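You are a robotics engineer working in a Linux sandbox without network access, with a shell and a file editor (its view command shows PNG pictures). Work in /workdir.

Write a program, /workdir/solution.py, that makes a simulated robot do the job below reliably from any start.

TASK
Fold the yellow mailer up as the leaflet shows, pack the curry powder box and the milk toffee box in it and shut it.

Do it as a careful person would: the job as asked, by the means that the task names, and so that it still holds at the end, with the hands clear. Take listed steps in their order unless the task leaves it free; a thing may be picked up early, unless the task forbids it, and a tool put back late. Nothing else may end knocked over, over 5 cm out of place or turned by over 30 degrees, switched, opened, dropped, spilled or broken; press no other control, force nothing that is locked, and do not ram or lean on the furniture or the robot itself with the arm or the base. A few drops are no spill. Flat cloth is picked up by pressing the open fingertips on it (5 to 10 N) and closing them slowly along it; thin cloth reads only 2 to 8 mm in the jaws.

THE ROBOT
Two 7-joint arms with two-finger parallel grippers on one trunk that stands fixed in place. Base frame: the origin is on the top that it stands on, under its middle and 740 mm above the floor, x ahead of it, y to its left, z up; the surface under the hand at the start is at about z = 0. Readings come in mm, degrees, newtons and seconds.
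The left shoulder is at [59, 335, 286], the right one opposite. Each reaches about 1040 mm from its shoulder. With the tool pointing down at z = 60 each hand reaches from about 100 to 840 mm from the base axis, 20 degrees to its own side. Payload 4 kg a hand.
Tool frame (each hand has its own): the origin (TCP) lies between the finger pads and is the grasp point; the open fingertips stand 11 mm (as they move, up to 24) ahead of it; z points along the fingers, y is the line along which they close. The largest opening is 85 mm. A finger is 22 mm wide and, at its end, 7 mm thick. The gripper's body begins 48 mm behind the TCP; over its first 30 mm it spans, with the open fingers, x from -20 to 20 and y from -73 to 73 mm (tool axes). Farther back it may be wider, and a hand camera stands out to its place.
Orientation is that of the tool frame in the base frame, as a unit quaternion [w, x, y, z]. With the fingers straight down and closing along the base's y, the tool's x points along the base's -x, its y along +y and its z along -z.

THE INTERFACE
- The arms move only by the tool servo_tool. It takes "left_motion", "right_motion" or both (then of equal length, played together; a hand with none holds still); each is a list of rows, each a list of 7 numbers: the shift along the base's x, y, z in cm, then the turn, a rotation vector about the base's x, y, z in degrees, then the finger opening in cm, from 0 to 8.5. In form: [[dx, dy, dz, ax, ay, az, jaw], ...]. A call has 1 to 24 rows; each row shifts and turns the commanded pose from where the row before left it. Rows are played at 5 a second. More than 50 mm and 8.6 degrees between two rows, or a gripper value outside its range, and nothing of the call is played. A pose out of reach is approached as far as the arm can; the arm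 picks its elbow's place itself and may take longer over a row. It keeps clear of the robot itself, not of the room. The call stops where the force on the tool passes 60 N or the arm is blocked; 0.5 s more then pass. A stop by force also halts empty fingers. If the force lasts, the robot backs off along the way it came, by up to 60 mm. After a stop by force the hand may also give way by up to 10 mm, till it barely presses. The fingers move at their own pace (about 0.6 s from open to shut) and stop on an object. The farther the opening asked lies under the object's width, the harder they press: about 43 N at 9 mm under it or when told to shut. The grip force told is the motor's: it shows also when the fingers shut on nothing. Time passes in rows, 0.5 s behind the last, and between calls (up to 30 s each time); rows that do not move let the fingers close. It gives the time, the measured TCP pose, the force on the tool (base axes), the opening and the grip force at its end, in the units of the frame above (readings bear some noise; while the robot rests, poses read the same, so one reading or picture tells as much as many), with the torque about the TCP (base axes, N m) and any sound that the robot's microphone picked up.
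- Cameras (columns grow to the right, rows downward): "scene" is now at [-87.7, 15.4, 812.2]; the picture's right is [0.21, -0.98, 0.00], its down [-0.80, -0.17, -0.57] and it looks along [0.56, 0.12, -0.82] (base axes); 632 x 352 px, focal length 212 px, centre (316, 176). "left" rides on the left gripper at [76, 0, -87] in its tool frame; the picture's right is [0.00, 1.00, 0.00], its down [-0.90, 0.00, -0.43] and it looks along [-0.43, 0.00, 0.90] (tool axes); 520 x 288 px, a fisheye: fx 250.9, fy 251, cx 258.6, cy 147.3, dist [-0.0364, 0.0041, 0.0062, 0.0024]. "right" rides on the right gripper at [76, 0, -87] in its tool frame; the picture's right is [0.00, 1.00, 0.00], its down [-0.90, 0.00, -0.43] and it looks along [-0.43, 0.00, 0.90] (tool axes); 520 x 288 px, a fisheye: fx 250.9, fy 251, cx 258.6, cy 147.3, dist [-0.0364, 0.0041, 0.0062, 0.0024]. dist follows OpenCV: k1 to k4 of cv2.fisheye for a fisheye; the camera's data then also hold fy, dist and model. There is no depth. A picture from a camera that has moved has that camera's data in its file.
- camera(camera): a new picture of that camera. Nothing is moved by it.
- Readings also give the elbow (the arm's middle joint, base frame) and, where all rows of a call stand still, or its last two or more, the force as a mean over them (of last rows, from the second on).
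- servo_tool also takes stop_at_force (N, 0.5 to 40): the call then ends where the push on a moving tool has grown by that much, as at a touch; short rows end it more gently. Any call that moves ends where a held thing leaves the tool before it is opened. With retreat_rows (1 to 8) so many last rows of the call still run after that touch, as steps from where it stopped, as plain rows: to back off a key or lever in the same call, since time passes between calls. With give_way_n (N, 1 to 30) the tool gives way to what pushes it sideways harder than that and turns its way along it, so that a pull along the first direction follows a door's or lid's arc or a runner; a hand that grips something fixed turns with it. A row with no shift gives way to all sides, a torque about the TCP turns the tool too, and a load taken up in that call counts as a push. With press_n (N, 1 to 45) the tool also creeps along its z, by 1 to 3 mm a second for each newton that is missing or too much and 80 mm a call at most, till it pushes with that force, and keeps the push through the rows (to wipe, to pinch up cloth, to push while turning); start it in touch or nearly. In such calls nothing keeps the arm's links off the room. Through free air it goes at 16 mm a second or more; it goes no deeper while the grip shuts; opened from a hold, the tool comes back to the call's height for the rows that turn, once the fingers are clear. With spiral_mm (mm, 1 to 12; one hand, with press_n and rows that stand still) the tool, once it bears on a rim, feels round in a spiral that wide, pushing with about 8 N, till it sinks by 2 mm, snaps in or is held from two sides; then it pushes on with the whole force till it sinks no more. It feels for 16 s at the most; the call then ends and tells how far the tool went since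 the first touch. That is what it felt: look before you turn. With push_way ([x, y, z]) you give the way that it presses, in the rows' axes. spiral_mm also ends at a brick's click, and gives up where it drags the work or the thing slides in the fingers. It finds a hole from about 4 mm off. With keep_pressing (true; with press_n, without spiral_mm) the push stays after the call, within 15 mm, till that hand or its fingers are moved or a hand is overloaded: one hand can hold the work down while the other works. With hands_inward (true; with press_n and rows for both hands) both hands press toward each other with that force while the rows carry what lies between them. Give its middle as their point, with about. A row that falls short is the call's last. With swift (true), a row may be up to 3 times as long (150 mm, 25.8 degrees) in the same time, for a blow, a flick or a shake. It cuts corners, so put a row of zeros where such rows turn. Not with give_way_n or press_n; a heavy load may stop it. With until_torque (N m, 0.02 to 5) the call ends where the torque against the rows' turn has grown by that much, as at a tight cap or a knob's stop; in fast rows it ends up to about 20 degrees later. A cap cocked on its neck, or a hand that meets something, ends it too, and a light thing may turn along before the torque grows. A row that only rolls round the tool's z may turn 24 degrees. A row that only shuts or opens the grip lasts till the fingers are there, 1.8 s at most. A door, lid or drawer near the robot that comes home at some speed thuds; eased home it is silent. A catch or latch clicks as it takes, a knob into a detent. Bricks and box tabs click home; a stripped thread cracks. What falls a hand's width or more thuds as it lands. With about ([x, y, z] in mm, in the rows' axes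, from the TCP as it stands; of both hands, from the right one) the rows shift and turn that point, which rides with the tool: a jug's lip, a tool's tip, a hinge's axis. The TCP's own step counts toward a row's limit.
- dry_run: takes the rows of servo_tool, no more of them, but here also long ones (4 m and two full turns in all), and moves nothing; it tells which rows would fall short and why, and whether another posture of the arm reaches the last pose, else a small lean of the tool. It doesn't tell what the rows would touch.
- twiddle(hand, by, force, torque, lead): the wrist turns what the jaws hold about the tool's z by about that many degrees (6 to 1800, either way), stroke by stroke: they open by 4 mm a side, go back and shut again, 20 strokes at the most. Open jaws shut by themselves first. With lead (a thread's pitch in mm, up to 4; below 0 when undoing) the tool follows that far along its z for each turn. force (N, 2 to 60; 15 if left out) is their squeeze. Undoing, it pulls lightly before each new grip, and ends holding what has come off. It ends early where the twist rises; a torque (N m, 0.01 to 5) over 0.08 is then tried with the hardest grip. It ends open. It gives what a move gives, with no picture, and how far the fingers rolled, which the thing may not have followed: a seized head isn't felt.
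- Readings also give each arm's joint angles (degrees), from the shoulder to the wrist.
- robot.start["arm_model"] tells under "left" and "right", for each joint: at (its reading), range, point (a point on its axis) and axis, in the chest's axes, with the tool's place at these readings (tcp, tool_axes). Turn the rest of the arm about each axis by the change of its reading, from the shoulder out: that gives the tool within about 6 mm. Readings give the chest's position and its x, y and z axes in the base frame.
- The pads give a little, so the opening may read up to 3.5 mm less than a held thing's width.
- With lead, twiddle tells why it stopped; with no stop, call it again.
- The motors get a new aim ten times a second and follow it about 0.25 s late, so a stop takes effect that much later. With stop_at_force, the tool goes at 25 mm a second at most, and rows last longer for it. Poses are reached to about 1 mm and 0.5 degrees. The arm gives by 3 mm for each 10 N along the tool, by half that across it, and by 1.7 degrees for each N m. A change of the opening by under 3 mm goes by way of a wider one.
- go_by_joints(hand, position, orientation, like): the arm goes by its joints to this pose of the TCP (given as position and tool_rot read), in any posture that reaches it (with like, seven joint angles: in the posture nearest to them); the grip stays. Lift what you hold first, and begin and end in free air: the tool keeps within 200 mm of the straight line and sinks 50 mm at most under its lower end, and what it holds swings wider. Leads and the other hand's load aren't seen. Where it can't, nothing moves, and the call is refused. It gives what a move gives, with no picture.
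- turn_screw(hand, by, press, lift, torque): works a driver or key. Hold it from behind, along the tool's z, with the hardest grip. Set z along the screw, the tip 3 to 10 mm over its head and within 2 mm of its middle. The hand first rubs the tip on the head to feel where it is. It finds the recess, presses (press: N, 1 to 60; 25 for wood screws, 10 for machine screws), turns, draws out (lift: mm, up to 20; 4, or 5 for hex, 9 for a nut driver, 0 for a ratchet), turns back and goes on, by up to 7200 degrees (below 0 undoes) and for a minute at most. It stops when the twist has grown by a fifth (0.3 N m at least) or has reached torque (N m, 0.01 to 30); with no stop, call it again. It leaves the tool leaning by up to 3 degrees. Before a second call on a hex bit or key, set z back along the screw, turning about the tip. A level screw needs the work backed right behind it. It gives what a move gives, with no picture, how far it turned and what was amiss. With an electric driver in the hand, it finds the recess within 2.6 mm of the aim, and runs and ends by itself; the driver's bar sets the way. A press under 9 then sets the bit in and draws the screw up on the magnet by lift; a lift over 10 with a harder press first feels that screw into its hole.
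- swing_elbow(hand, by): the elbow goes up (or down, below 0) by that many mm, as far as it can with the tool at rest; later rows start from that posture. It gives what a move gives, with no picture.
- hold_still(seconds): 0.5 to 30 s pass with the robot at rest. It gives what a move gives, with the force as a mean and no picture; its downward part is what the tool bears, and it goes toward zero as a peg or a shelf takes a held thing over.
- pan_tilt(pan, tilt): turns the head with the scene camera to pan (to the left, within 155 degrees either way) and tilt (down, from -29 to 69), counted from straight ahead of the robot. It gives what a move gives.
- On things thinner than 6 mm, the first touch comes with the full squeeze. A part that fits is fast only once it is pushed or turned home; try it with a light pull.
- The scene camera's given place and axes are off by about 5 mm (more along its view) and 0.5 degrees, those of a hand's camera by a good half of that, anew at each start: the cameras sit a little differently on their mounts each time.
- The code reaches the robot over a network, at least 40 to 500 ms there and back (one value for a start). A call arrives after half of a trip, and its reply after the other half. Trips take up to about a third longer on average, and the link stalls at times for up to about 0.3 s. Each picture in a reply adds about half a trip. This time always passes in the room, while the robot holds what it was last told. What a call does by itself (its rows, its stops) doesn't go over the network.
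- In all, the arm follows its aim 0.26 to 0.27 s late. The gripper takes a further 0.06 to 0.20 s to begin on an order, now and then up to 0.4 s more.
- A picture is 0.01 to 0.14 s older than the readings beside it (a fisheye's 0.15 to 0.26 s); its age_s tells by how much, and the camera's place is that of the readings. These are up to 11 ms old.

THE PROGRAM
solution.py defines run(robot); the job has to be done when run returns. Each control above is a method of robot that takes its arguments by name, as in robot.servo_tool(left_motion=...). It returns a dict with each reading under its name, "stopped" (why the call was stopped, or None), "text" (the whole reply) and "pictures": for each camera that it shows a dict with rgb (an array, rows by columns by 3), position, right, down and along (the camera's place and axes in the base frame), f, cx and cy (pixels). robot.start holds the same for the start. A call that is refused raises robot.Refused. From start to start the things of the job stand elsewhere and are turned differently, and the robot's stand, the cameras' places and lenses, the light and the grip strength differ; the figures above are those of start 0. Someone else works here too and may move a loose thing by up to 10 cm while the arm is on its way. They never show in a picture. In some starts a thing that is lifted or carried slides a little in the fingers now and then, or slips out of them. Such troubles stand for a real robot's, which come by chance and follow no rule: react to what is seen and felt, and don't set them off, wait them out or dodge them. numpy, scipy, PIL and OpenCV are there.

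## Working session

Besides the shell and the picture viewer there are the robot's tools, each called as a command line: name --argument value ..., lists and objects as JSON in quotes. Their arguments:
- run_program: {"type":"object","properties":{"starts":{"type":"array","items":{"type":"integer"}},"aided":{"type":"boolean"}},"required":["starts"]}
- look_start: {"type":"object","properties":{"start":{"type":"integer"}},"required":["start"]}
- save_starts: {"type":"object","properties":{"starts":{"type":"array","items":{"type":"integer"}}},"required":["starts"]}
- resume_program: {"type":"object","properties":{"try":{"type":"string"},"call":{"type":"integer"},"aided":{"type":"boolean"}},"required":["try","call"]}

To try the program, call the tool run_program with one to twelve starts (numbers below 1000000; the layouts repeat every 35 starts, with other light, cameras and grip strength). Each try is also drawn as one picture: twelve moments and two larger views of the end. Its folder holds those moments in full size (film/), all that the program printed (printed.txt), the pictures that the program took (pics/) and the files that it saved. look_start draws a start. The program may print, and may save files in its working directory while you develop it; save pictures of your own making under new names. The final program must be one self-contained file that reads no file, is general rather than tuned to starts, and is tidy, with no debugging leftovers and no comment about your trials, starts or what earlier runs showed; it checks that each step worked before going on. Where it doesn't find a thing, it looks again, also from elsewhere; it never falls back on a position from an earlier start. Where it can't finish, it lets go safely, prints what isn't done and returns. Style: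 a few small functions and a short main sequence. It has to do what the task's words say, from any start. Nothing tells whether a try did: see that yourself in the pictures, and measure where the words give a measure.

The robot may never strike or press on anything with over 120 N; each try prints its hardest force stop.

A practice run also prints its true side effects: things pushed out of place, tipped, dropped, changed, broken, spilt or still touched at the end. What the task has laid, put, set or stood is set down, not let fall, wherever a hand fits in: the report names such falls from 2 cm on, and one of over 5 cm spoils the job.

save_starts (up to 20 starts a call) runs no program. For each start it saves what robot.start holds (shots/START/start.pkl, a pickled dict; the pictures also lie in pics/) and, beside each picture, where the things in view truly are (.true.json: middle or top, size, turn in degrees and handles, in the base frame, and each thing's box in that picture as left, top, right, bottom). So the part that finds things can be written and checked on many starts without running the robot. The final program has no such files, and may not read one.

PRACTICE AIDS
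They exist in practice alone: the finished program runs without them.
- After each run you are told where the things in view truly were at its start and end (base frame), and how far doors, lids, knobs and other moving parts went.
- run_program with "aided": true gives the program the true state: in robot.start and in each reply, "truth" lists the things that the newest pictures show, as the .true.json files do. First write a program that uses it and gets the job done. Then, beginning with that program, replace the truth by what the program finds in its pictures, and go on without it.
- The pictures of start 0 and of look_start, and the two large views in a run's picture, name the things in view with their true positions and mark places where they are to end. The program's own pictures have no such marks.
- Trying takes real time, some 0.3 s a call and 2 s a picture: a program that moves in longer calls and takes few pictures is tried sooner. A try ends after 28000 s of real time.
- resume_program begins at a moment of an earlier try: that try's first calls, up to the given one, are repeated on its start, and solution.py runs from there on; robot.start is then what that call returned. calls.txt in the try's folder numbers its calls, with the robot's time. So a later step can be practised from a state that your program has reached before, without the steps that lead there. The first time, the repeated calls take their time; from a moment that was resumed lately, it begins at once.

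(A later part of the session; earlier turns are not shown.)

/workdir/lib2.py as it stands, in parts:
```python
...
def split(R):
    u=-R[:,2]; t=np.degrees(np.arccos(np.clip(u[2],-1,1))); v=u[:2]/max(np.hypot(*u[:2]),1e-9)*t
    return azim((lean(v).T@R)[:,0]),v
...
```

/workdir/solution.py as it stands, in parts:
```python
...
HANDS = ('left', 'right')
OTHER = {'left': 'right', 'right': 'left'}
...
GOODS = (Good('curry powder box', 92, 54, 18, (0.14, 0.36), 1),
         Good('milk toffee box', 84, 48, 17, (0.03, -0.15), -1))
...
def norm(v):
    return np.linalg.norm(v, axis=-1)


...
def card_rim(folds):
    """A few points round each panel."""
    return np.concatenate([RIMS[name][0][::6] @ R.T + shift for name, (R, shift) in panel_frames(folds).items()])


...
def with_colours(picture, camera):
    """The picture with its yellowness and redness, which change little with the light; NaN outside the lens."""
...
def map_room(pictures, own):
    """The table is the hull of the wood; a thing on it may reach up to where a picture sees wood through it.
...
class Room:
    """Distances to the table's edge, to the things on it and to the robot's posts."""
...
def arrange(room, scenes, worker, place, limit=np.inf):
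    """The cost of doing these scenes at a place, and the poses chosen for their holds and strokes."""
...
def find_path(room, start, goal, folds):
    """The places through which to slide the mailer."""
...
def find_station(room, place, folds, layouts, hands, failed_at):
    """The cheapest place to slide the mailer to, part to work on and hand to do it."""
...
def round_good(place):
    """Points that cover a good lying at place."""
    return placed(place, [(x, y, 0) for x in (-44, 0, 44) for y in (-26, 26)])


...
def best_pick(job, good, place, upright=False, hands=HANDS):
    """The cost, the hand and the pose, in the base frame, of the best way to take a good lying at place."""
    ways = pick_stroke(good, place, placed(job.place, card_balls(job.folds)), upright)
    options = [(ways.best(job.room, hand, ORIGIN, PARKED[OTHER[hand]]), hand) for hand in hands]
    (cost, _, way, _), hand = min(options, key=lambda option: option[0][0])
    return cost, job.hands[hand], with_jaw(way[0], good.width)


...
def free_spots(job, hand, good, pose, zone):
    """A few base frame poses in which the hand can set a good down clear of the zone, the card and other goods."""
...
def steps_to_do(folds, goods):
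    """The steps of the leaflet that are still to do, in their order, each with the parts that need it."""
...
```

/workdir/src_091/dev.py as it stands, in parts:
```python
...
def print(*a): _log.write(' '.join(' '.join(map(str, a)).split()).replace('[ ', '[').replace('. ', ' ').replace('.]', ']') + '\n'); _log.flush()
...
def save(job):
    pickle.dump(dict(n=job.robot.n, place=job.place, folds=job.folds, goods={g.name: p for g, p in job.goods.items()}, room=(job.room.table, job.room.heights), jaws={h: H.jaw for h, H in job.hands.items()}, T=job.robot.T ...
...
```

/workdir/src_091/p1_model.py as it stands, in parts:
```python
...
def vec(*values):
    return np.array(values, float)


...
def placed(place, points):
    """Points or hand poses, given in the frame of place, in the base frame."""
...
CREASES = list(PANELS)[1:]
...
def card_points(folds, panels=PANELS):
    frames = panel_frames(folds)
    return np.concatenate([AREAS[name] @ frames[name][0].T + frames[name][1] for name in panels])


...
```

```bash
cd /workdir; cat src/p2_room.py; sed -n 1,80p src/p5_plan.py; cat b.sh; ls src; cat src/*dev* 2>/dev/null | head -90
```

```text
# ---------------------------------------------------------------- pictures and the room

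def project(picture, points):
    """Pixel positions of points; those behind the camera land far outside."""
    local = (points - picture['position']) @ np.array([picture['right'], picture['down'], picture['along']]).T
    aside = norm(local[..., :2]) + 1e-9
    angle = np.minimum(np.arctan2(aside, local[..., 2]), 1.5)
    if picture.get('model') == 'fisheye':
        radius = angle * np.polyval([*picture['dist'][::-1], 1], angle ** 2)
    else:
        radius = np.tan(angle)
    focal = vec(picture['f'], picture.get('fy', picture['f']))
    return local[..., :2] * (radius / aside)[..., None] * focal + (picture['cx'], picture['cy'])


def sample(image, pixels, outside=np.nan):
    """The image's values at these pixel positions."""
    if not pixels.size:
        return np.zeros(pixels.shape[:-1] + image.shape[2:])
    rows = np.reshape(pixels, (-1, pixels.shape[-2], 2)).astype(np.float32)
    values = cv2.remap(image.astype(np.float32, copy=False), rows, None, cv2.INTER_LINEAR, borderValue=(outside,) * 4)
    return values.reshape(pixels.shape[:-1] + image.shape[2:])


def with_colours(picture, camera):
    """The picture with its yellowness and redness, which change little with the light; NaN outside the lens."""
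    r, g, b = cv2.GaussianBlur(picture['rgb'].astype(np.float32), (0, 0), 0.7).transpose(2, 0, 1)
    rows, columns = np.indices(r.shape)
    dark = np.hypot(columns - picture['cx'], rows - picture['cy']) > (255 if 'dist' in picture else 999)
    blind = np.where(dark, np.nan, 0).astype(np.float32)
    given = np.array([picture[key] for key in ('position', 'right', 'down', 'along')], float)
    return dict(picture, **dict(zip(('position', 'right', 'down', 'along'), given)), given=given, camera=camera,
                weight=3 if camera == 'scene' else 1, bright=r + g + b + blind, chroma=g - b + blind,
                yellow=(g - b) / (g + b + 10) + blind, red=(r - g) / (r + g + 10) + blind)


CELL = 10
CORNER = vec(-400, -900, 0)
GROUND = CORNER + CELL * np.stack([*np.indices((146, 181)), np.zeros((146, 181))], -1)
TALL = 290  # what is taken for the height of things whose top can't be told
# The robot's own posts: x, y, radius and height.
POSTS = [(0, 0, 58, 60), (-45, 0, 62, 60), (10, 0, 50, 160), (-45, 0, 36, 900), (60, 330, 62, 340), (60, -330, 62, 340)]
YELLOW = 0.36


def lookup(grid, points):
    """A ground grid's values at these points."""
    index = np.rint((points[..., :grid.ndim] - CORNER[:grid.ndim]) / CELL).astype(int)
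    return grid[tuple(np.moveaxis(np.clip(index, 0, np.array(grid.shape) - 1), -1, 0))]


def bare_wood(picture, known, contrast=np.inf):
    """Pixels that show the table top or the card: those that join, in like colour, ground cells known to be such."""
    pixels = project(picture, GROUND)
    redness = sample(picture['red'], pixels)[known]
    if np.isfinite(redness).sum() < 150:
        return np.zeros(picture['red'].shape, bool)
    excess = picture['red'] - np.nanpercentile(redness, 65)
    calm = ndimage.gaussian_gradient_magnitude(np.log(picture['bright'] + 30), 0.8) < contrast
    labels, count = ndimage.label(ndimage.binary_opening(calm & (excess > -0.05) & (excess < 0.08), iterations=2))
    on_known = ndimage.map_coordinates(labels, pixels[known].T[::-1], order=0)
    return (labels > 0) & (np.bincount(on_known, minlength=count + 1) > 15)[labels]


def map_room(pictures, own):
    """The table is the hull of the wood; a thing on it may reach up to where a picture sees wood through it.

    Shiny things mirror the wood and only show by their rims. Whatever is seen near the points own is the job's."""
    near = (GROUND[..., 0] > 70) & (norm(GROUND) < 280)
    seen = sum(sample(bare_wood(p, near), project(p, GROUND), 0) > 0.5 for p in pictures if p['camera'] == 'scene')
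    labels = ndimage.label(ndimage.binary_opening(seen > 0, iterations=2))[0]
    known = labels == np.bincount(labels[near & (labels > 0)]).argmax()
    hull = cv2.convexHull(cv2.findNonZero(known.astype(np.uint8)))
    table = cv2.fillConvexPoly(np.zeros(known.shape, np.uint8), hull, 1) > 0
    heights = np.where(ndimage.binary_erosion(table, iterations=3), TALL, 0)
    for picture in pictures:
        wood, eye = bare_wood(picture, known, 0.06), picture['position']
        for z in range(0, int(min(TALL, eye[2] - 30)), CELL):
            points = GROUND[heights > z] + z * Z
            on_table = lookup(table, eye + (points - eye) * eye[2] / (eye[2] - z))
            through = on_table & (sample(wood, project(picture, points), 0) > 0.5)
            heights[heights > z] = np.where(through, z, heights[heights > z])
    heights[cKDTree(own[:, :2]).query(GROUND[..., :2])[0] < 30] = 0
    return Room(table, ndimage.grey_opening(heights, 2))


def distances(free):
    """For each cell how far it is from the cells that aren't free; negative within those."""
    return CELL * (ndimage.distance_transform_edt(free) - ndimage.distance_transform_edt(~free) - 0.5)


class Room:
    """Distances to the table's edge, to the things on it and to the robot's posts."""

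    def __init__(self, table, heights):
        self.table, self.heights = table, heights
        self.unreached = {hand: [] for hand in HANDS}  # where a wrist has failed to get
        self.inside = distances(table)
        things, posts = heights.copy(), 0 * heights
        for x, y, radius, top in POSTS:
            off = norm(GROUND[..., :2] - (x, y))
            things[off < radius + 18] = 0
            posts[off < radius] = np.maximum(posts[off < radius], top)
        self.from_footprints = distances(things == 0)
        levels = CELL * np.arange(75)
        self.from_things, self.from_posts = (distances(tops[..., None] <= levels) for tops in (things, posts))


# ---------------------------------------------------------------- where to work

PARKED = {hand: np.c_[arm_balls(hand, home(hand))[0], RADII] for hand in HANDS}
ARM_MARGIN = 22  # the robot keeps its arms this far apart
BASE_CORNERS = vec((80, 45, 0), (-80, 45, 0), (80, -45, 0), (-80, -45, 0))
GRID_STEP = vec(20, 20, 15)
GRID = vec(-40, -540, 0) + GRID_STEP * np.moveaxis(np.indices((36, 56, 24)), 0, -1)
NEIGHBOURS = [n for n in itertools.product((-1, 0, 1), repeat=3) if any(n)]
TOO_TIGHT, MOVE_COST = 3000, 120

Station = namedtuple('Station', 'cost place part worker')
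Scene = namedtuple('Scene', 'hold strokes')


def shortage(slack):
    return 2 * np.maximum(0, 15 - slack) ** 2


def mirrored(poses, s):
    """Poses laid out for side +1, for side s."""
    return np.array(poses, float) * (s, 1, 1, s, 1, s, 1) + (0, 0, 0, 0, 0, 90 * (1 - s), 0)


class Stroke:
    """The ways, each a row of poses and with its cost, in which a hand can do the same thing."""

    def __init__(self, ways, cost, avoid=None, presses=False):
        self.ways, self.presses = ways, presses
        self.keys = ways[:, np.unique(np.linspace(0, ways.shape[1] - 1, 6).round().astype(int))]
        self.cost = np.array(cost, float)
        if avoid is not None:
            hand = arm_balls('left', self.keys)[0][..., 2:ON_HAND, :]
            slack = np.array([gap(balls, SNUG_RADII, avoid) for balls in hand]).min(-1)
            self.cost += shortage(slack) / 2 + 20 * np.maximum(0, 5 - slack) ** 2

    def own_cost(self, room, hand, place):
        centres, slack, (roll, twist) = clearance(room, hand, placed(place, self.keys))
        twist = np.unwrap(twist - roll, period=360) + roll  # both spin fast where the wrist is nearly straight
        if self.presses:
            slack = np.minimum(slack, lookup(room.inside, centres[..., :2, :]).min(-1) - 20)
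        slack = np.minimum(slack, 2 * (165 - np.abs(twist)))
        return self.cost + (shortage(slack) + np.maximum(0, np.abs(twist) - 125) ** 2 / 4).max(-1), centres

    def best(self, room, hand, place, others):
        """The way that keeps clear best: its cost, its cost without the other arm, its poses, the arm's balls."""
        own, centres = self.own_cost(room, hand, place)
        few = np.argsort(own)[:50]
        cost = own[few] + shortage(gap(centres[few], RADII, others) - ARM_MARGIN).max(-1)
        i = few[cost.argmin()]
        return cost.min(), own[i], self.ways[i], np.concatenate([np.c_[c, RADII] for c in centres[i]])

    def reach_cost(self, hand, places):
        """A quick lower bound of the cost at many places."""
        wrists = self.keys[..., :3] - (WRIST_TO_TCP + tip_ahead(self.keys[..., 6:])) * tool_axes(self.keys)[2]
        wrists, few = np.unique(wrists.round(), axis=0, return_index=True)
        shoulder = np.c_[spun(SHOULDER[hand][:2] - places[:, :2], -places[:, 2]), np.full(len(places), 286)]
        reach = np.sqrt(dot(wrists, wrists)[..., None] + dot(shoulder, shoulder) - 2 * wrists @ shoulder.T)
        return shortage(np.minimum(reach - 252, 722 - reach)).max(1).min(0)


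def backed(poses, by):
    """The poses drawn back along the fingers."""
    return poses - by * tool_axes(poses)[2] @ np.eye(3, 7)


def stroke(s, poses, turns=(0,), give=(0, 0), approach=0, **options):
    """A stroke for side s, whose camera may be turned by turns and whose lean may differ by up to give.

    With approach, it begins so far back along the fingers."""
    steps = [np.arange(-g, g + 1, 10 if g > 15 else 5) for g in give]
    changes = np.array([(0, 0, 0, x, y, t, 0) for t in turns for x in steps[0] for y in steps[1]], float)
    size = norm(changes[:, 3:5] / (np.array(give) + 1))
    ways = mirrored(poses + changes[size <= 1, None], s)
    if approach:
        ways = np.concatenate([backed(ways[:, :1], approach), ways], 1)
    return Stroke(ways, 150 * size[size <= 1] ** 2, **options)


# usage: b.sh TRUTH [resume state file]
cd /workdir; R=None; [ -n "$2" ] && R="'/workdir/$2'"
cat src/p[0-9]*.py > solution.py; echo "TRUTH, RESUME = $1, $R" >> solution.py; cat src/dev.py >> solution.py; [ -f src/extra.py ] && cat src/extra.py >> solution.py
python -m pyflakes solution.py 2>/dev/null | head; (cd v; python -c "import sys; sys.path.insert(0,'..'); import solution")
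dev.py
extra.py
p1_model.py
p2_room.py
p3_see.py
p4_hand.py
p5_plan.py
p6_steps.py
p7_job.py
p8_main.py
survey.py


# ================================================================ DEV ONLY
import pickle, sys, time, traceback, builtins
np.set_printoptions(precision=0, suppress=True, linewidth=200)
_log = open('log.txt', 'w')
def print(*a): _log.write(' '.join(' '.join(map(str, a)).split()).replace('[ ', '[').replace('. ', ' ').replace('.]', ']') + '\n'); _log.flush()
TN = {'front wall': 'front', 'back wall': 'back', 'lid': 'lid', 'tuck flap': 'tuck'}
for _s, _w in ((1, 'right'), (-1, 'left')):
    TN.update({f'{_w} {a}': (b, _s) for a, b in (('front ear', 'front ear'), ('back ear', 'back ear'), ('outer wall', 'outer'), ('wall top', 'top'), ('inner wall', 'inner'), ('lid wing', 'wing'))})
def short(k): return {'front': 'F', 'back': 'B', 'lid': 'L', 'tuck': 'T'}[k] if isinstance(k, str) else ''.join(w[0] for w in k[0].split()) + '+-'[k[1] < 0]
class Spy:
    def __init__(s, r):
        s.r = r; s.start = r.start; s.n = 0; s.T = {}; s.shown = {}; s.job = None; s.seen = {}; s.note(r.start); s.lastm = None; s.pics = []; s.looked = {}
    def note(s, r):
        if 'truth' not in r: return
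        s.seen = {t['name']: t for t in r.get('truth', [])}; s.T.update(s.seen)
    def tfolds(s, seen=None):
        return {TN[n[14:]]: t['now'] for n, t in (s.seen if seen is None else seen).items() if n[14:] in TN and n.startswith('yellow') and 'now' in t}
    def tplace(s, n='yellow mailer'):
        m = s.T[n]; return vec(*m['centre'][:2], m['yaw'])
    def __getattr__(s, name):
        f = getattr(s.r, name)
        if not callable(f) or name == 'Refused': return f
        def call(**kw):
            try: r = f(**kw)
            except s.r.Refused as e: print('   refused', name, str(e)[:80]); raise
            s.n += 1; s.note(r)
            if name == 'dry_run' and 'short' in r['text']: print('   dry:', r['text'][:110])
            if name in ('camera', 'dry_run'): return r
            fr = sys._getframe(1); names = []
            while fr and len(names) < 10: names.append(fr.f_code.co_name); fr = fr.f_back
            if 'swing' in names and name == 'servo_tool': names = ['rows']
            names = [n for n in names if n not in ('move', 'shift', '<lambda>', 'call', 'swing', 'follow', 'go', 'try_to_go', 'by_joints', 'push')]
            if names[0] == 'view': names[0] = 'travel'
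            j = s.job; old = j.reading; j.reading = r
            o = f"{s.n} {names[0]}"
            for h in HANDS:
                if h + '_motion' in kw or kw.get('hand') == h:
                    H = j.hands[h]; jw = H.jaw; H.jaw = min(85, float(H.read('opening'))); p = H.pose(); H.jaw = jw
                    o += f" {h[0].upper()}{p[:3]}" + (f"{np.r_[p[3:5], wrap(p[5])]}" if names[0] == 'travel' else f" f{H.force()}") + (f" j{p[6]:.1f}" if .5 < p[6] < 84 else '')
            if 'leant' in r['text']: o += ' elb' + str([vec(*r[h + '_elbow']) for h in HANDS])
            j.reading = old; ch = ''
            for k, v in s.tfolds().items():
                if abs(v - s.shown.get(k, 0)) > 2: s.shown[k] = v; ch += f' {short(k)}={v:.0f}'
            m = s.seen.get('yellow mailer')
            if m:
                e = placed(inverse(j.place), vec(*m['centre'])); e = np.r_[e[:2], wrap(m['yaw'] - j.place[2]), m['tilt']]
                if s.lastm is None or np.abs(e - s.lastm).max() > 1.6: ch += f' m{e}'; s.lastm = e
            if ch or names[0] not in ('travel', 'park', 'grip', 'pry', 'lift_lid', 'press', 'raise_elbow') or VERBOSE or 'stopped in' in r['text'] and 'limit' in r['text']: print(o, '|' + ch)
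            for l in r['text'].split('\n'):
                if l.strip() and not l.startswith(('time:', 'left_', 'right_', 'chest', 'head pan', 'left joints', 'right joints', 'stops so far', 'hardest')) and 'as much as was asked' not in l and 'touch' not in l[:40] and 'left the tool' not in l and name != 'swing_elbow': print('   >>', l[:150])
            return r
        return call
VERBOSE, STOP, FAILS = False, 99, 2
def pack_pic(p): return {k: v for k, v in dict(p, rgb=cv2.imencode('.png', p['rgb'])[1], **dict(zip(('position', 'right', 'down', 'along'), p['given']))).items() if k not in ('red', 'yellow', 'bright', 'chroma', 'open_chroma', 'hidden', 'against')}
_picture, _look, _find, _survey, _learn = Job.picture, Job.look, Job.find_good, Job.survey, Eyes.learn
def picture(job, camera):
    p = _picture(job, camera); spy = job.robot; spy.looked.update(spy.seen)
    spy.pics.append(dict(pack_pic(p), balls={h: H.balls() for h, H in job.hands.items()}, poses={h: H.measured() for h, H in job.hands.items()})); return p
def learn(eyes, fit): eyes.last = fit; _learn(eyes, fit)
def look(job, hand):
    spy = job.robot; spy.pics, spy.looked = [], {}; before = dict(place=job.place, folds=dict(job.folds)); t = time.process_time(); aided = 'yellow mailer' in spy.T
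    try: out = _look(job, hand)
    finally: pickle.dump(dict(before, pics=spy.pics, tplace=spy.tplace() if aided else job.place, tfolds=spy.tfolds(spy.looked) if aided else job.folds, tilt=spy.T['yellow mailer']['tilt'] if aided else 0), open(f'look{spy.n:04d}.pkl', 'wb'))
    tf = spy.tfolds(spy.looked); e = placed(inverse(job.place), spy.tplace() * (1, 1, 0)) + (0, 0, wrap(spy.tplace()[2] - job.place[2])) if aided else ORIGIN; spy.lastm = np.r_[e, 0]
    wrong = ' '.join(f'!{short(k)}={v:.0f}' for (k, u), fixed in zip(job.folds.items(), settled(job.eyes.last.state)) for v in [tf.get(k, u)] if abs(v - u) > (5 if isinstance(k, str) else 15 if fixed else 10))
    print(spy.n, 'LOOK', job.place, ' '.join(f'{short(k)}={v:.0f}' for k, v in job.folds.items() if abs(v) > 5), '| v%d s%.2f %ds e(%.1f,%.1f,%.1f)' % (sum(p['camera'] != 'scene' for p in spy.pics), job.eyes.last.share(), time.process_time() - t, *e), wrong, '!PLACE' * int(norm(e[:2]) > 3 or abs(e[2]) > 1.5))
    return out
def find_good(job, good, hand):
    spy = job.robot; spy.pics = []; d = _find(job, good, hand); t = spy.tplace(good.name) if good.name in spy.T else job.goods[good]
    pickle.dump(dict(pics={hand.name: spy.pics[0]}, good=good.name, tplace=t), open(f'good{spy.n:03d}.pkl', 'wb'))
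    print(spy.n, 'GOOD', good.name[:5], job.goods[good], 'M', placed(inverse(job.place), job.goods[good])[:2], 'moved %.0f' % d, 'e(%.1f,%.1f)' % tuple(placed(inverse(t), job.goods[good])[:2])); return d
def survey(job):
    _survey(job); print('SURVEY', job.place, *job.goods.values(), *[job.robot.tplace(g.name) for g in GOODS if g.name in job.robot.T])
Job.picture, Job.look, Job.find_good, Job.survey, Eyes.learn = picture, look, find_good, survey, learn
_settle = Job.settle
def settle(job, step, failed_at):
    if len(failed_at) >= FAILS or step.name == STOP: raise SystemExit
    save(job); t = time.process_time(); out = _settle(job, step, failed_at); save(job)
    print(f'{job.robot.n} AT', step.name.split()[0][:4], step.name.split()[-1], job.place, out[0] if not isinstance(out[0], Good) else '', out[1].name, *[w[0][3:6] for w in out[2]], f't={job.reading["time"]:.0f} cpu={time.process_time()-t:.0f}'); return out
def save(job):
    pickle.dump(dict(n=job.robot.n, place=job.place, folds=job.folds, goods={g.name: p for g, p in job.goods.items()}, room=(job.room.table, job.room.heights), jaws={h: H.jaw for h, H in job.hands.items()}, T=job.robot.T, mounts=(job.eyes.mounts, job.eyes.certainty, job.eyes.tried)), open(f'state{job.robot.n:03d}.pkl', 'wb'))
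Job.settle = settle
_init, _run = Job.__init__, run
def init(job, robot):
    _init(job, robot); robot.job = job
    if RESUME:
        S = pickle.load(open(RESUME, 'rb')); robot.n = S['n']; robot.T = {**S['T'], **robot.T}
        job.place, job.folds, job.room = S['place'], S['folds'], Room(*S['room']); job.goods = {g: S['goods'][g.name] for g in GOODS if g.name in S['goods']}; robot.shown = dict(job.folds); job.packed = len(job.goods) < 2
```

```bash
cd /workdir; for d in runs/092_start*; do echo $d $(stat -c %y $d/solution.py | cut -c12-19) $(stat -c %y $(ls -tr $d/pics/* | head -1) | cut -c12-19) $(stat -c %y $d/printed.txt | cut -c12-19); done; ls runs/092_start102/pics/*.png | sed 's#.*/##' | sort -n | head -12 | tr '\n' ' '; ls runs/092_start93/pics/*.png | sed 's#.*/##' | sort -n | awk -F_ '$1>930 && $1<1120' | tr '\n' ' '; grep -n "GOODS =\|^Good\|def home\|def at(\|def tip_ahead\|def locate_good\|^SHOULDER" -A3 src/p1_model.py src/p3_see.py | cut -c1-170; sed -n 160,206p src/p5_plan.py
cat > v/r102.py <<'E'
import sys,json,glob,os,pickle; sys.path.insert(0,'/workdir')
from solution import *
from PIL import Image
np.set_printoptions(precision=0,suppress=True,linewidth=200)
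fs=sorted(glob.glob('/workdir/runs/092_start102/pics/*.png'),key=lambda f:int(os.path.basename(f).split('_')[0]))
def load(f):
    d=json.load(open(f[:-4]+'.json')); d['rgb']=np.array(Image.open(f).convert('RGB')); return with_colours(d,f[:-4].split('_')[-1])
fs=[f for f in fs if int(os.path.basename(f).split('_')[0])>0][:6]; print(fs)
pics=[load(f) for f in fs]
folds=dict.fromkeys(CREASES,0.0)
own=[placed(vec(184,-145,74),card_points(folds)),round_good(vec(259,-370,-33)),round_good(vec(20,140,-16))]
room=map_room(pics,np.concatenate(own)); pickle.dump((room.table,room.heights),open('/workdir/v/room102.pkl','wb'))
im=np.dstack([room.table*120+room.heights*0.4,room.table*120,room.table*120]).astype(np.uint8)[::-1,::-1]
Image.fromarray(im).resize((724,584),0).save('/workdir/v/rm.png')
E
python3 v/r102.py
```

```text
runs/092_start100 17:50:09 00:00:00 18:47:17
runs/092_start101 17:50:32 00:00:00 18:54:42
runs/092_start102 17:50:08 00:00:00 18:17:37
runs/092_start103 17:50:08 00:00:00 19:01:00
runs/092_start104 17:50:32 00:00:00 18:46:00
runs/092_start92 17:50:08 00:00:00 18:52:49
runs/092_start93 17:50:55 00:00:00 19:04:47
runs/092_start94 17:50:28 00:00:00 18:48:26
runs/092_start96 17:50:54 00:00:00 18:44:56
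runs/092_start98 17:50:33 00:00:00 18:53:51
runs/092_start99 17:50:55 00:00:00 18:56:18
000_left.png 000_right.png 000_scene.png 001_scene.png 013_scene.png 015_scene.png 017_scene.png 018_left.png 019_right.png 024_right.png 025_scene.png 030_right.png 948_left.png 950_left.png 951_scene.png 956_left.png 964_right.png 977_right.png 985_scene.png 987_scene.png 989_scene.png 990_left.png 991_right.png 997_scene.png 999_scene.png 1001_scene.png 1002_left.png 1003_right.png 1012_right.png 1013_scene.png 1017_right.png 1021_right.png 1028_scene.png 1030_scene.png 1032_scene.png 1033_left.png 1034_right.png 1039_scene.png 1041_scene.png 1043_scene.png 1044_left.png 1045_right.png 1055_right.png 1062_scene.png 1064_scene.png 1066_scene.png 1067_left.png 1068_right.png 1074_scene.png 1076_scene.png 1078_scene.png 1079_left.png 1080_right.png 1090_right.png 1097_scene.png 1099_scene.png 1101_scene.png 1102_left.png 1103_right.png 1108_scene.png 1110_scene.png 1112_scene.png 1113_left.png 1114_right.png src/p1_model.py:30:Good = namedtuple('Good', 'name length width height tint side')
src/p1_model.py:31:GOODS = (Good('curry powder box', 92, 54, 18, (0.14, 0.36), 1),
src/p1_model.py-32-         Good('milk toffee box', 84, 48, 17, (0.03, -0.15), -1))
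src/p1_model.py-33-
src/p1_model.py-34-
--
src/p1_model.py:193:SHOULDER = {'left': vec(60, 330, 286), 'right': vec(60, -330, 286)}
src/p1_model.py-194-UPPER_ARM, FOREARM, WRIST_TO_TCP = 421, 314, 310
src/p1_model.py-195-# Balls round a hand: x, y, z from the TCP, radius, and what y gains per mm of opening. Fingertips come first.
src/p1_model.py-196-HAND_BALLS = np.array(
--
src/p1_model.py:210:def at(x, y, z, lean_x=0, lean_y=0, camera=0, jaw=0):
src/p1_model.py-211-    return vec(x, y, z, lean_x, lean_y, camera, jaw)
src/p1_model.py-212-
src/p1_model.py-213-
src/p1_model.py:214:def home(hand, jaw=85):
src/p1_model.py-215-    s = np.sign(SHOULDER[hand][1])
src/p1_model.py-216-    return at(150, s * 680, 335, camera=s * 75, jaw=jaw)
src/p1_model.py-217-
--
src/p1_model.py:219:def tip_ahead(opening):
src/p1_model.py-220-    return np.interp(opening, [20, 40, 55, 70, 85], [23.9, 22.5, 19.9, 16.2, 10.8])
src/p1_model.py-221-
src/p1_model.py-222-
--
src/p3_see.py:298:def locate_good(good, picture, near, radius):
src/p3_see.py-299-    """How well the picture shows a good within radius of near, by colour and by brightness, and its place."""
src/p3_see.py-300-    tint = np.clip((picture['red'] - good.tint[0]) / (good.tint[1] - good.tint[0]), 0, 1)
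src/p3_see.py-301-    cues = np.dstack([np.nan_to_num(tint), -np.log(np.nan_to_num(picture['bright'], nan=200) + 20)])

def dislike(places, failed_at):
    return 200 * sum(close_to(places, place, 50, 25) for place in failed_at)


def find_station(room, place, folds, layouts, hands, failed_at):
    """The cheapest place to slide the mailer to, part to work on and hand to do it."""
    best = Station(TOO_TIGHT, None, None, None)
    for (part, (scenes, swept)), worker in itertools.product(layouts.items(), hands):
        cost = dislike(place, failed_at) + shortage(card_slack(room, place[None], swept)[0])
        cost += arrange(room, scenes, worker, place, best.cost)[0]
        if cost < best.cost:
            best = Station(cost, place, part, worker)
    # The mailer is slid by its front wall, which is hard to get at under the lid.
    overhung, covered = card_points(folds, LID[:2])[:, 1].min() < -5, lid_rise(folds) < 65
    if best.cost < (TOO_TIGHT if covered else 1200 if overhung else MOVE_COST + 50):
        return best
    if covered:
        raise Trouble('there is no room for the hands')
    places, travel = spread_costs(room, place, folds)
    places, travel = places[travel < np.inf], travel[travel < np.inf]
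    coarse = (np.rint((places - place) / GRID_STEP)[:, :2] % 2 == 0).all(-1)
    return better_station(room, best, places, travel + MOVE_COST + dislike(places, failed_at), coarse, layouts, hands)


def better_station(room, best, places, travel, wanted, layouts, hands):
    """Try to beat the best station: first at the wanted ones of the places, then round the best of those."""
    bounds = {}
    for part, (scenes, swept) in layouts.items():
        standing = travel + shortage(card_slack(room, places, swept))
        for worker in hands:
            jobs = [(s, worker) for scene in scenes for s in scene.strokes]
            jobs += [(scene.hold, OTHER[worker]) for scene in scenes if scene.hold]
            bounds[part, worker] = standing, standing + sum(s.reach_cost(hand, places) for s, hand in jobs)
    for _ in range(3):
        queue = [(bound[i], standing[i], i, key) for key, (standing, bound) in bounds.items()
                 for i in np.flatnonzero(wanted & (bound < best.cost))]
        for bound, standing, i, (part, worker) in sorted(queue, key=lambda item: item[0]):
            if bound < best.cost:
                cost = standing + arrange(room, layouts[part][0], worker, places[i], best.cost - standing)[0]
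                if cost < best.cost:
                    best = Station(cost, places[i], part, worker)
        if best.place is None:
            raise Trouble('there is no place on the table with room for the hands')
        wanted = close_to(places, best.place, 30, 20)
        bounds = {(best.part, best.worker): bounds[best.part, best.worker]}
    return best
['/workdir/runs/092_start102/pics/001_scene.png', '/workdir/runs/092_start102/pics/013_scene.png', '/workdir/runs/092_start102/pics/015_scene.png', '/workdir/runs/092_start102/pics/017_scene.png', '/workdir/runs/092_start102/pics/018_left.png', '/workdir/runs/092_start102/pics/019_right.png']
```

View /workdir/v/rm.png

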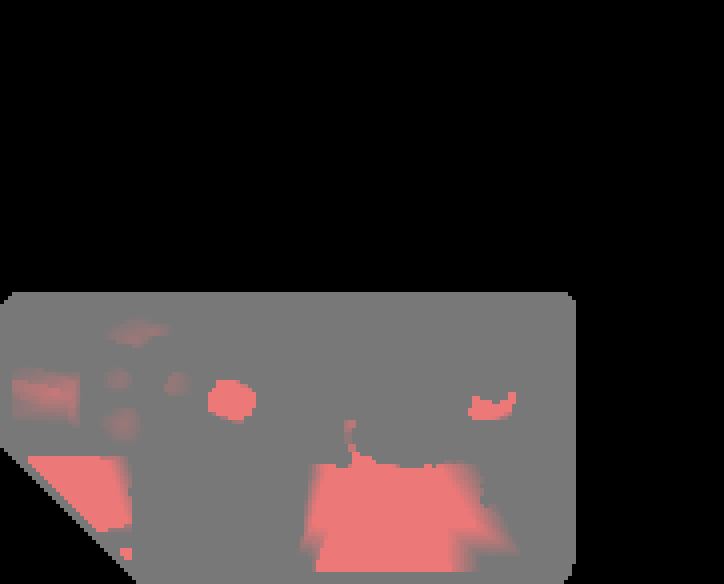

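```bash
cd /workdir; cat > v/r102b.py <<'E'
import sys,pickle,types; sys.path.insert(0,'/workdir')
from solution import *
np.set_printoptions(precision=0,suppress=True,linewidth=200)
room=Room(*pickle.load(open('/workdir/v/room102.pkl','rb')))
folds=dict.fromkeys(CREASES,0.0); folds.update({'front':76.5,'back':68,'lid':0,('front ear',1):80,('front ear',-1):80,('back ear',1):-15,('back ear',-1):80})
C,T=GOODS
job=types.SimpleNamespace(room=room,place=vec(220,-152,144),folds=folds,goods={C:vec(260,100,0),T:vec(20,140,-16)})
job.hands={h:types.SimpleNamespace(name=h) for h in HANDS}
for h in HANDS: job.hands[h].other=job.hands[OTHER[h]]
step=steps_to_do(folds,job.goods)[0]; print(step.name,step.parts)
layouts={p:step.layout(p,folds) for p in step.parts}
_,goal,part,worker=find_station(room,job.place,folds,layouts,HANDS,[]); print(goal,part,worker)
ways=arrange(room,layouts[part][0],worker,goal)[1]
needed=placed(goal,np.r_[layouts[part][1],np.concatenate(ways)[:,:3]])
path,rim=find_path(room,job.place,goal,folds),card_rim(folds)
zone=np.concatenate([needed,*(placed(p,rim[rim[:,2]<30]) for p in path)])
pickle.dump((zone,folds),open('/workdir/v/zone102.pkl','wb'))
for good in GOODS:
    print(good.name,'dist',norm(zone[:,:2]-job.goods[good][:2]).min())
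    for h in HANDS:
        cost,hand,pose=best_pick(job,good,job.goods[good],hands=[h]); print(' ',h,cost,pose)
        for s in free_spots(job,hand,good,pose,zone): print('     ',s,cKDTree(zone[:,:2]).query(s[:2])[0].round())
    job.goods[C]=vec(-194,-450,-13)
E
time python3 v/r102b.py; sed -n 298,323p src/p3_see.py
python3 - <<'E'
from PIL import Image
fs=['948_left','950_left','956_left','964_right','977_right','1021_right']
M=Image.new('RGB',(1560,576))
for i,f in enumerate(fs): M.paste(Image.open(f'/workdir/runs/092_start93/pics/{f}.png'),(i%3*520,i//3*288))
M.save('/workdir/v/m.png')
E
```

```text
folding an ear [('back ear', 1)]
[220. 128.  54.] ('back ear', 1) left
curry powder box dist 2.8446466703321858
  left 0.0 [260. 100.   2.   0.   0.   0.  54.]
def locate_good(good, picture, near, radius):
    """How well the picture shows a good within radius of near, by colour and by brightness, and its place."""
    tint = np.clip((picture['red'] - good.tint[0]) / (good.tint[1] - good.tint[0]), 0, 1)
    cues = np.dstack([np.nan_to_num(tint), -np.log(np.nan_to_num(picture['bright'], nan=200) + 20)])

    def grid(size, step):
        return np.stack(np.meshgrid(*[np.arange(-(size // step), size // step + 1) * float(step)] * 2), -1)

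    def seen(points):
        return sample(cues, project(picture, np.insert(points, 2, good.height, -1)), 0)

    def score(contrasts):
        return np.sqrt(np.clip(contrasts, 0, (1, 0.6)).prod(-1))

    area, patch = near[:2] + grid(radius, 3), grid(54, 3)
    top = seen(area)
    scores = np.array([score(cv2.filter2D(top, -1, label_pattern(good, spun(patch, -yaw))))
                       for yaw in range(0, 180, 10)])
    yaw, *spot = np.unravel_index(scores.argmax(), scores.shape)
    place, patch = np.r_[area[tuple(spot)], 10 * yaw], grid(48, 1.5).reshape(-1, 2)
    weights = label_pattern(good, patch)
    for step in (3, 2, 1, 1, 0.5):
        places = place + step * np.array([(0, 0, 0), *NEIGHBOURS])
        scores = score(weights @ seen(places[:, None, :2] + spun(patch, places[:, 2:])))
        place = places[scores.argmax()]
    return scores.max(), placeTraceback (most recent call last):
  File "/workdir/v/r102b.py", line 22, in <module>
    for s in free_spots(job,hand,good,pose,zone): print('     ',s,cKDTree(zone[:,:2]).query(s[:2])[0].round())
                                                                  ^^^^^^^^^^^^^^^^^^^^^^^^^^^^^^^^^^^^^^^^^
AttributeError: 'float' object has no attribute 'round'

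real	0m2.392s
user	0m2.427s
sys	0m0.160s
```

View /workdir/v/m.png

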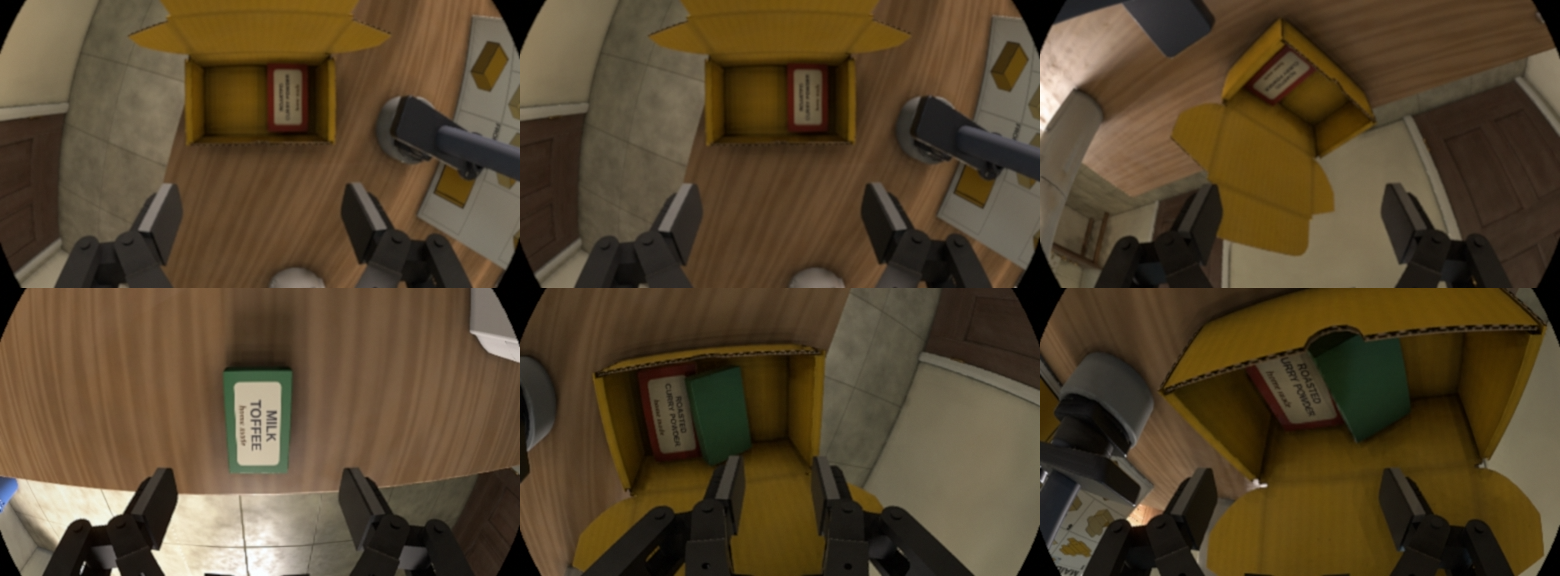

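```bash
cd /workdir; sed -i 's/\[0\].round())/[0]\/\/1)/' v/r102b.py; time python3 v/r102b.py; grep -n "def label_pattern" -A14 src/p3_see.py; sed -n 392,416p src/p6_steps.py; sed -n 1,34p src/p1_model.py; sed -n 196,208p src/p1_model.py; cat v/sub.py; awk '$1>=918 && $1<=932' runs/092_start93/calls.txt; head -3 runs/092_start93/calls.txt
```

```text
folding an ear [('back ear', 1)]
[220. 128.  54.] ('back ear', 1) left
curry powder box dist 2.8446466703321858
  left 0.0 [260. 100.   2.   0.   0.   0.  54.]
      [200. 720.   2.   0.   0. -30.  54.] 409.0
      [230. 840.   2.   0.   0.   0.  54.] 520.0
      [200. 720.   2.   0.   0. -30.  54.] 409.0
      [-160.  480.    2.    0.    0.   30.   54.] 339.0
  right 0.0 [260. 100.   2.   0.   0.   0.  54.]
      [-190. -450.    2.    0.    0.  -30.   54.] 363.0
      [-190. -450.    2.    0.    0.  -30.   54.] 363.0
      [-340.  240.    2.    0.    0.    0.   54.] 389.0
      [-190. -450.    2.    0.    0.  -30.   54.] 363.0
milk toffee box dist 34.20227626884216
  left 76.17611596732087 [ 20. 140.   7.  29.  -8. -16.  48.]
      [226. 716.   7.  22.  21.  44.  48.] 400.0
      [225. 841.   7.  29.  -8. -16.  48.] 523.0
      [226. 716.   7.  22.  21.  44.  48.] 400.0
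      [225. 841.   7.  29.  -8. -16.  48.] 523.0
  right 14.666666666666668 [ 20. 140.   4.  10.  -3. 164.  48.]
      [-340.  242.    4.    2.  -10.  104.   48.] 389.0
      [-340.  242.    4.    2.  -10.  104.   48.] 389.0
      [-340.  242.    4.    2.  -10.  104.   48.] 389.0
      [-340.  242.    4.    2.  -10.  104.   48.] 389.0
291:def label_pattern(good, points):
292-    """Weights for points in a good's frame that add up to 1 on its border and to -1 on its label."""
293-    depth = np.minimum(good.length / 2 - np.abs(points[..., 0]), good.width / 2 - np.abs(points[..., 1]))
294-    border, label = (depth > 1) & (depth < BORDER), depth >= BORDER
295-    return (border / border.sum() - label / label.sum()).astype(np.float32)
296-
297-
298-def locate_good(good, picture, near, radius):
299-    """How well the picture shows a good within radius of near, by colour and by brightness, and its place."""
300-    tint = np.clip((picture['red'] - good.tint[0]) / (good.tint[1] - good.tint[0]), 0, 1)
301-    cues = np.dstack([np.nan_to_num(tint), -np.log(np.nan_to_num(picture['bright'], nan=200) + 20)])
302-
303-    def grid(size, step):
304-        return np.stack(np.meshgrid(*[np.arange(-(size // step), size // step + 1) * float(step)] * 2), -1)
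305-
def shut_layout(s, folds):
    rise = lid_rise(folds)
    tuck, on_lid, on_tuck = (np.interp(rise, SHUTTING[:, 0], column) for column in SHUTTING.T[1:])
    path = [over_ridge(folds['back'], rise, min(tuck, folds['tuck'] + 10), min(on_lid, 30), on_tuck, 8),
            over_ridge(folds['back'], rise, tuck, on_lid, on_tuck)]
    path += [over_ridge(90, *key) + GIVES_WAY for key in SHUTTING[::-1] if key[0] < rise - 3]
    close = stroke(s, [backed(path[0], 45)] + path, (0, 180), (10, 0))
    stop = stroke(s, [at(0, 66, 14, 0, 30)], ANY_WAY, (40, 20), avoid=card_balls(folds))
    nudge = [at(x, y, z, 0, -15) for x in (35, -35) for y, z in ((-16, 90), (-16, 30), (0, 22))]
    nudge = stroke(s, nudge, ANY_WAY, (10, 5), avoid=card_balls(folds))
    return [Scene(stop, [close, press_stroke(s)] + [nudge] * bool(rise > 72))], swept(folds)


def nudge_goods(hand, poses):
    """Drag each good to the back of the box under a fingertip, so that the tuck flap finds room."""
    hand.travel(poses[0])
    for above, low, _ in poses.reshape(-1, 3, 7):
        hand.move(above, low, step=20)
        hand.touch(16)
        hand.press(4, rows=2)
        hand.move(hand.target() + at(0, 16, 0), step=3, press_n=4, push_way=DOWN)
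        hand.shift(10 * Z)
        hand.move(above, step=20)


"""Fold a flat mailer blank into a box, pack two goods in it and shut it.

Lengths are in mm, angles in degrees, forces in N. A place is (x, y, yaw) on the table. A hand pose is
(x, y, z of the fingertips, lean of the wrist toward x and y, bearing of the hand's camera, opening).
Work on the mailer is laid out in its own frame: origin under the middle of its base, y toward the lid,
x toward side +1.
"""
import contextlib
import itertools
import re
from collections import namedtuple

import cv2
import numpy as np
from scipy import ndimage
from scipy.spatial import cKDTree
from scipy.spatial.transform import Rotation

X, Y, Z = np.eye(3)
HANDS = ('left', 'right')
OTHER = {'left': 'right', 'right': 'left'}
SIDES = (1, -1)
ORIGIN = np.zeros(3)
DOWN = [0.0, 0.0, -1.0]
UP = np.eye(7)[2]
ANY_WAY = range(0, 360, 45)
FLAT_SLIP = 0.6  # how far fingers slip on the flat blank for each mm that they drag it

# tint: the redness at which a good's colour begins and is full. side: the half of the box that it goes in.
Good = namedtuple('Good', 'name length width height tint side')
GOODS = (Good('curry powder box', 92, 54, 18, (0.14, 0.36), 1),
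         Good('milk toffee box', 84, 48, 17, (0.03, -0.15), -1))


HAND_BALLS = np.array(
    [(0, s * 3, 8, 12, s / 2) for s in SIDES]
    + [(x, s * y, z, r, s * k) for s in SIDES
       for x, y, z, r, k in ((0, 7, -28, 17, 0.5), (0, 28, -46, 17, 0.25), (0, 45, -66, 18, 0.1),
                             (58, 22, -178, 28, 0))]
    + [(0, 0, -68, 22, 0), (0, 0, -100, 40, 0), (74, 0, -88, 28, 0), (0, 0, -150, 40, 0), (0, 0, -200, 42, 0),
       (0, 0, -255, 45, 0), (0, 0, -310, 52, 0)])
ON_HAND = len(HAND_BALLS)
RADII = np.r_[HAND_BALLS[:, 3], 48, 48, 52, 58, 54, 50, 50]
SNUG_RADII = np.where(RADII < 20, RADII - 8, RADII)[2:ON_HAND]  # of the hand behind its fingertips
ELBOW_DRIFT = np.r_[np.zeros(ON_HAND), 12, 25, 38, 50, 38, 25, 0]  # how far the arm's balls may stray during a stroke
JOINT_RANGE = vec((-170, -120, -170, 15, -170, -113, -172), (170, 120, 170, 142, 170, 113, 172))

def sub(f,a,b,n=1):
    f='/workdir/src/'+f; s=open(f).read(); assert s.count(a)>=1,(f,a); open(f,'w').write(s.replace(a,b,n))
918 2141.1 s go_by_joints
919 2142.3 s go_by_joints
920 2144.5 s servo_tool
921 2147.0 s servo_tool
922 2148.2 s servo_tool
923 2152.4 s go_by_joints
924 2156.7 s go_by_joints
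925 2160.8 s go_by_joints
926 2164.9 s go_by_joints
927 2167.7 s go_by_joints
928 2169.0 s go_by_joints
929 2170.3 s servo_tool
930 2170.9 s camera
931 2173.3 s go_by_joints
932 2175.1 s servo_tool
1 0.9 s camera
2 4.4 s go_by_joints
3 7.8 s go_by_joints
real	0m2.966s
user	0m2.998s
sys	0m0.164s
```

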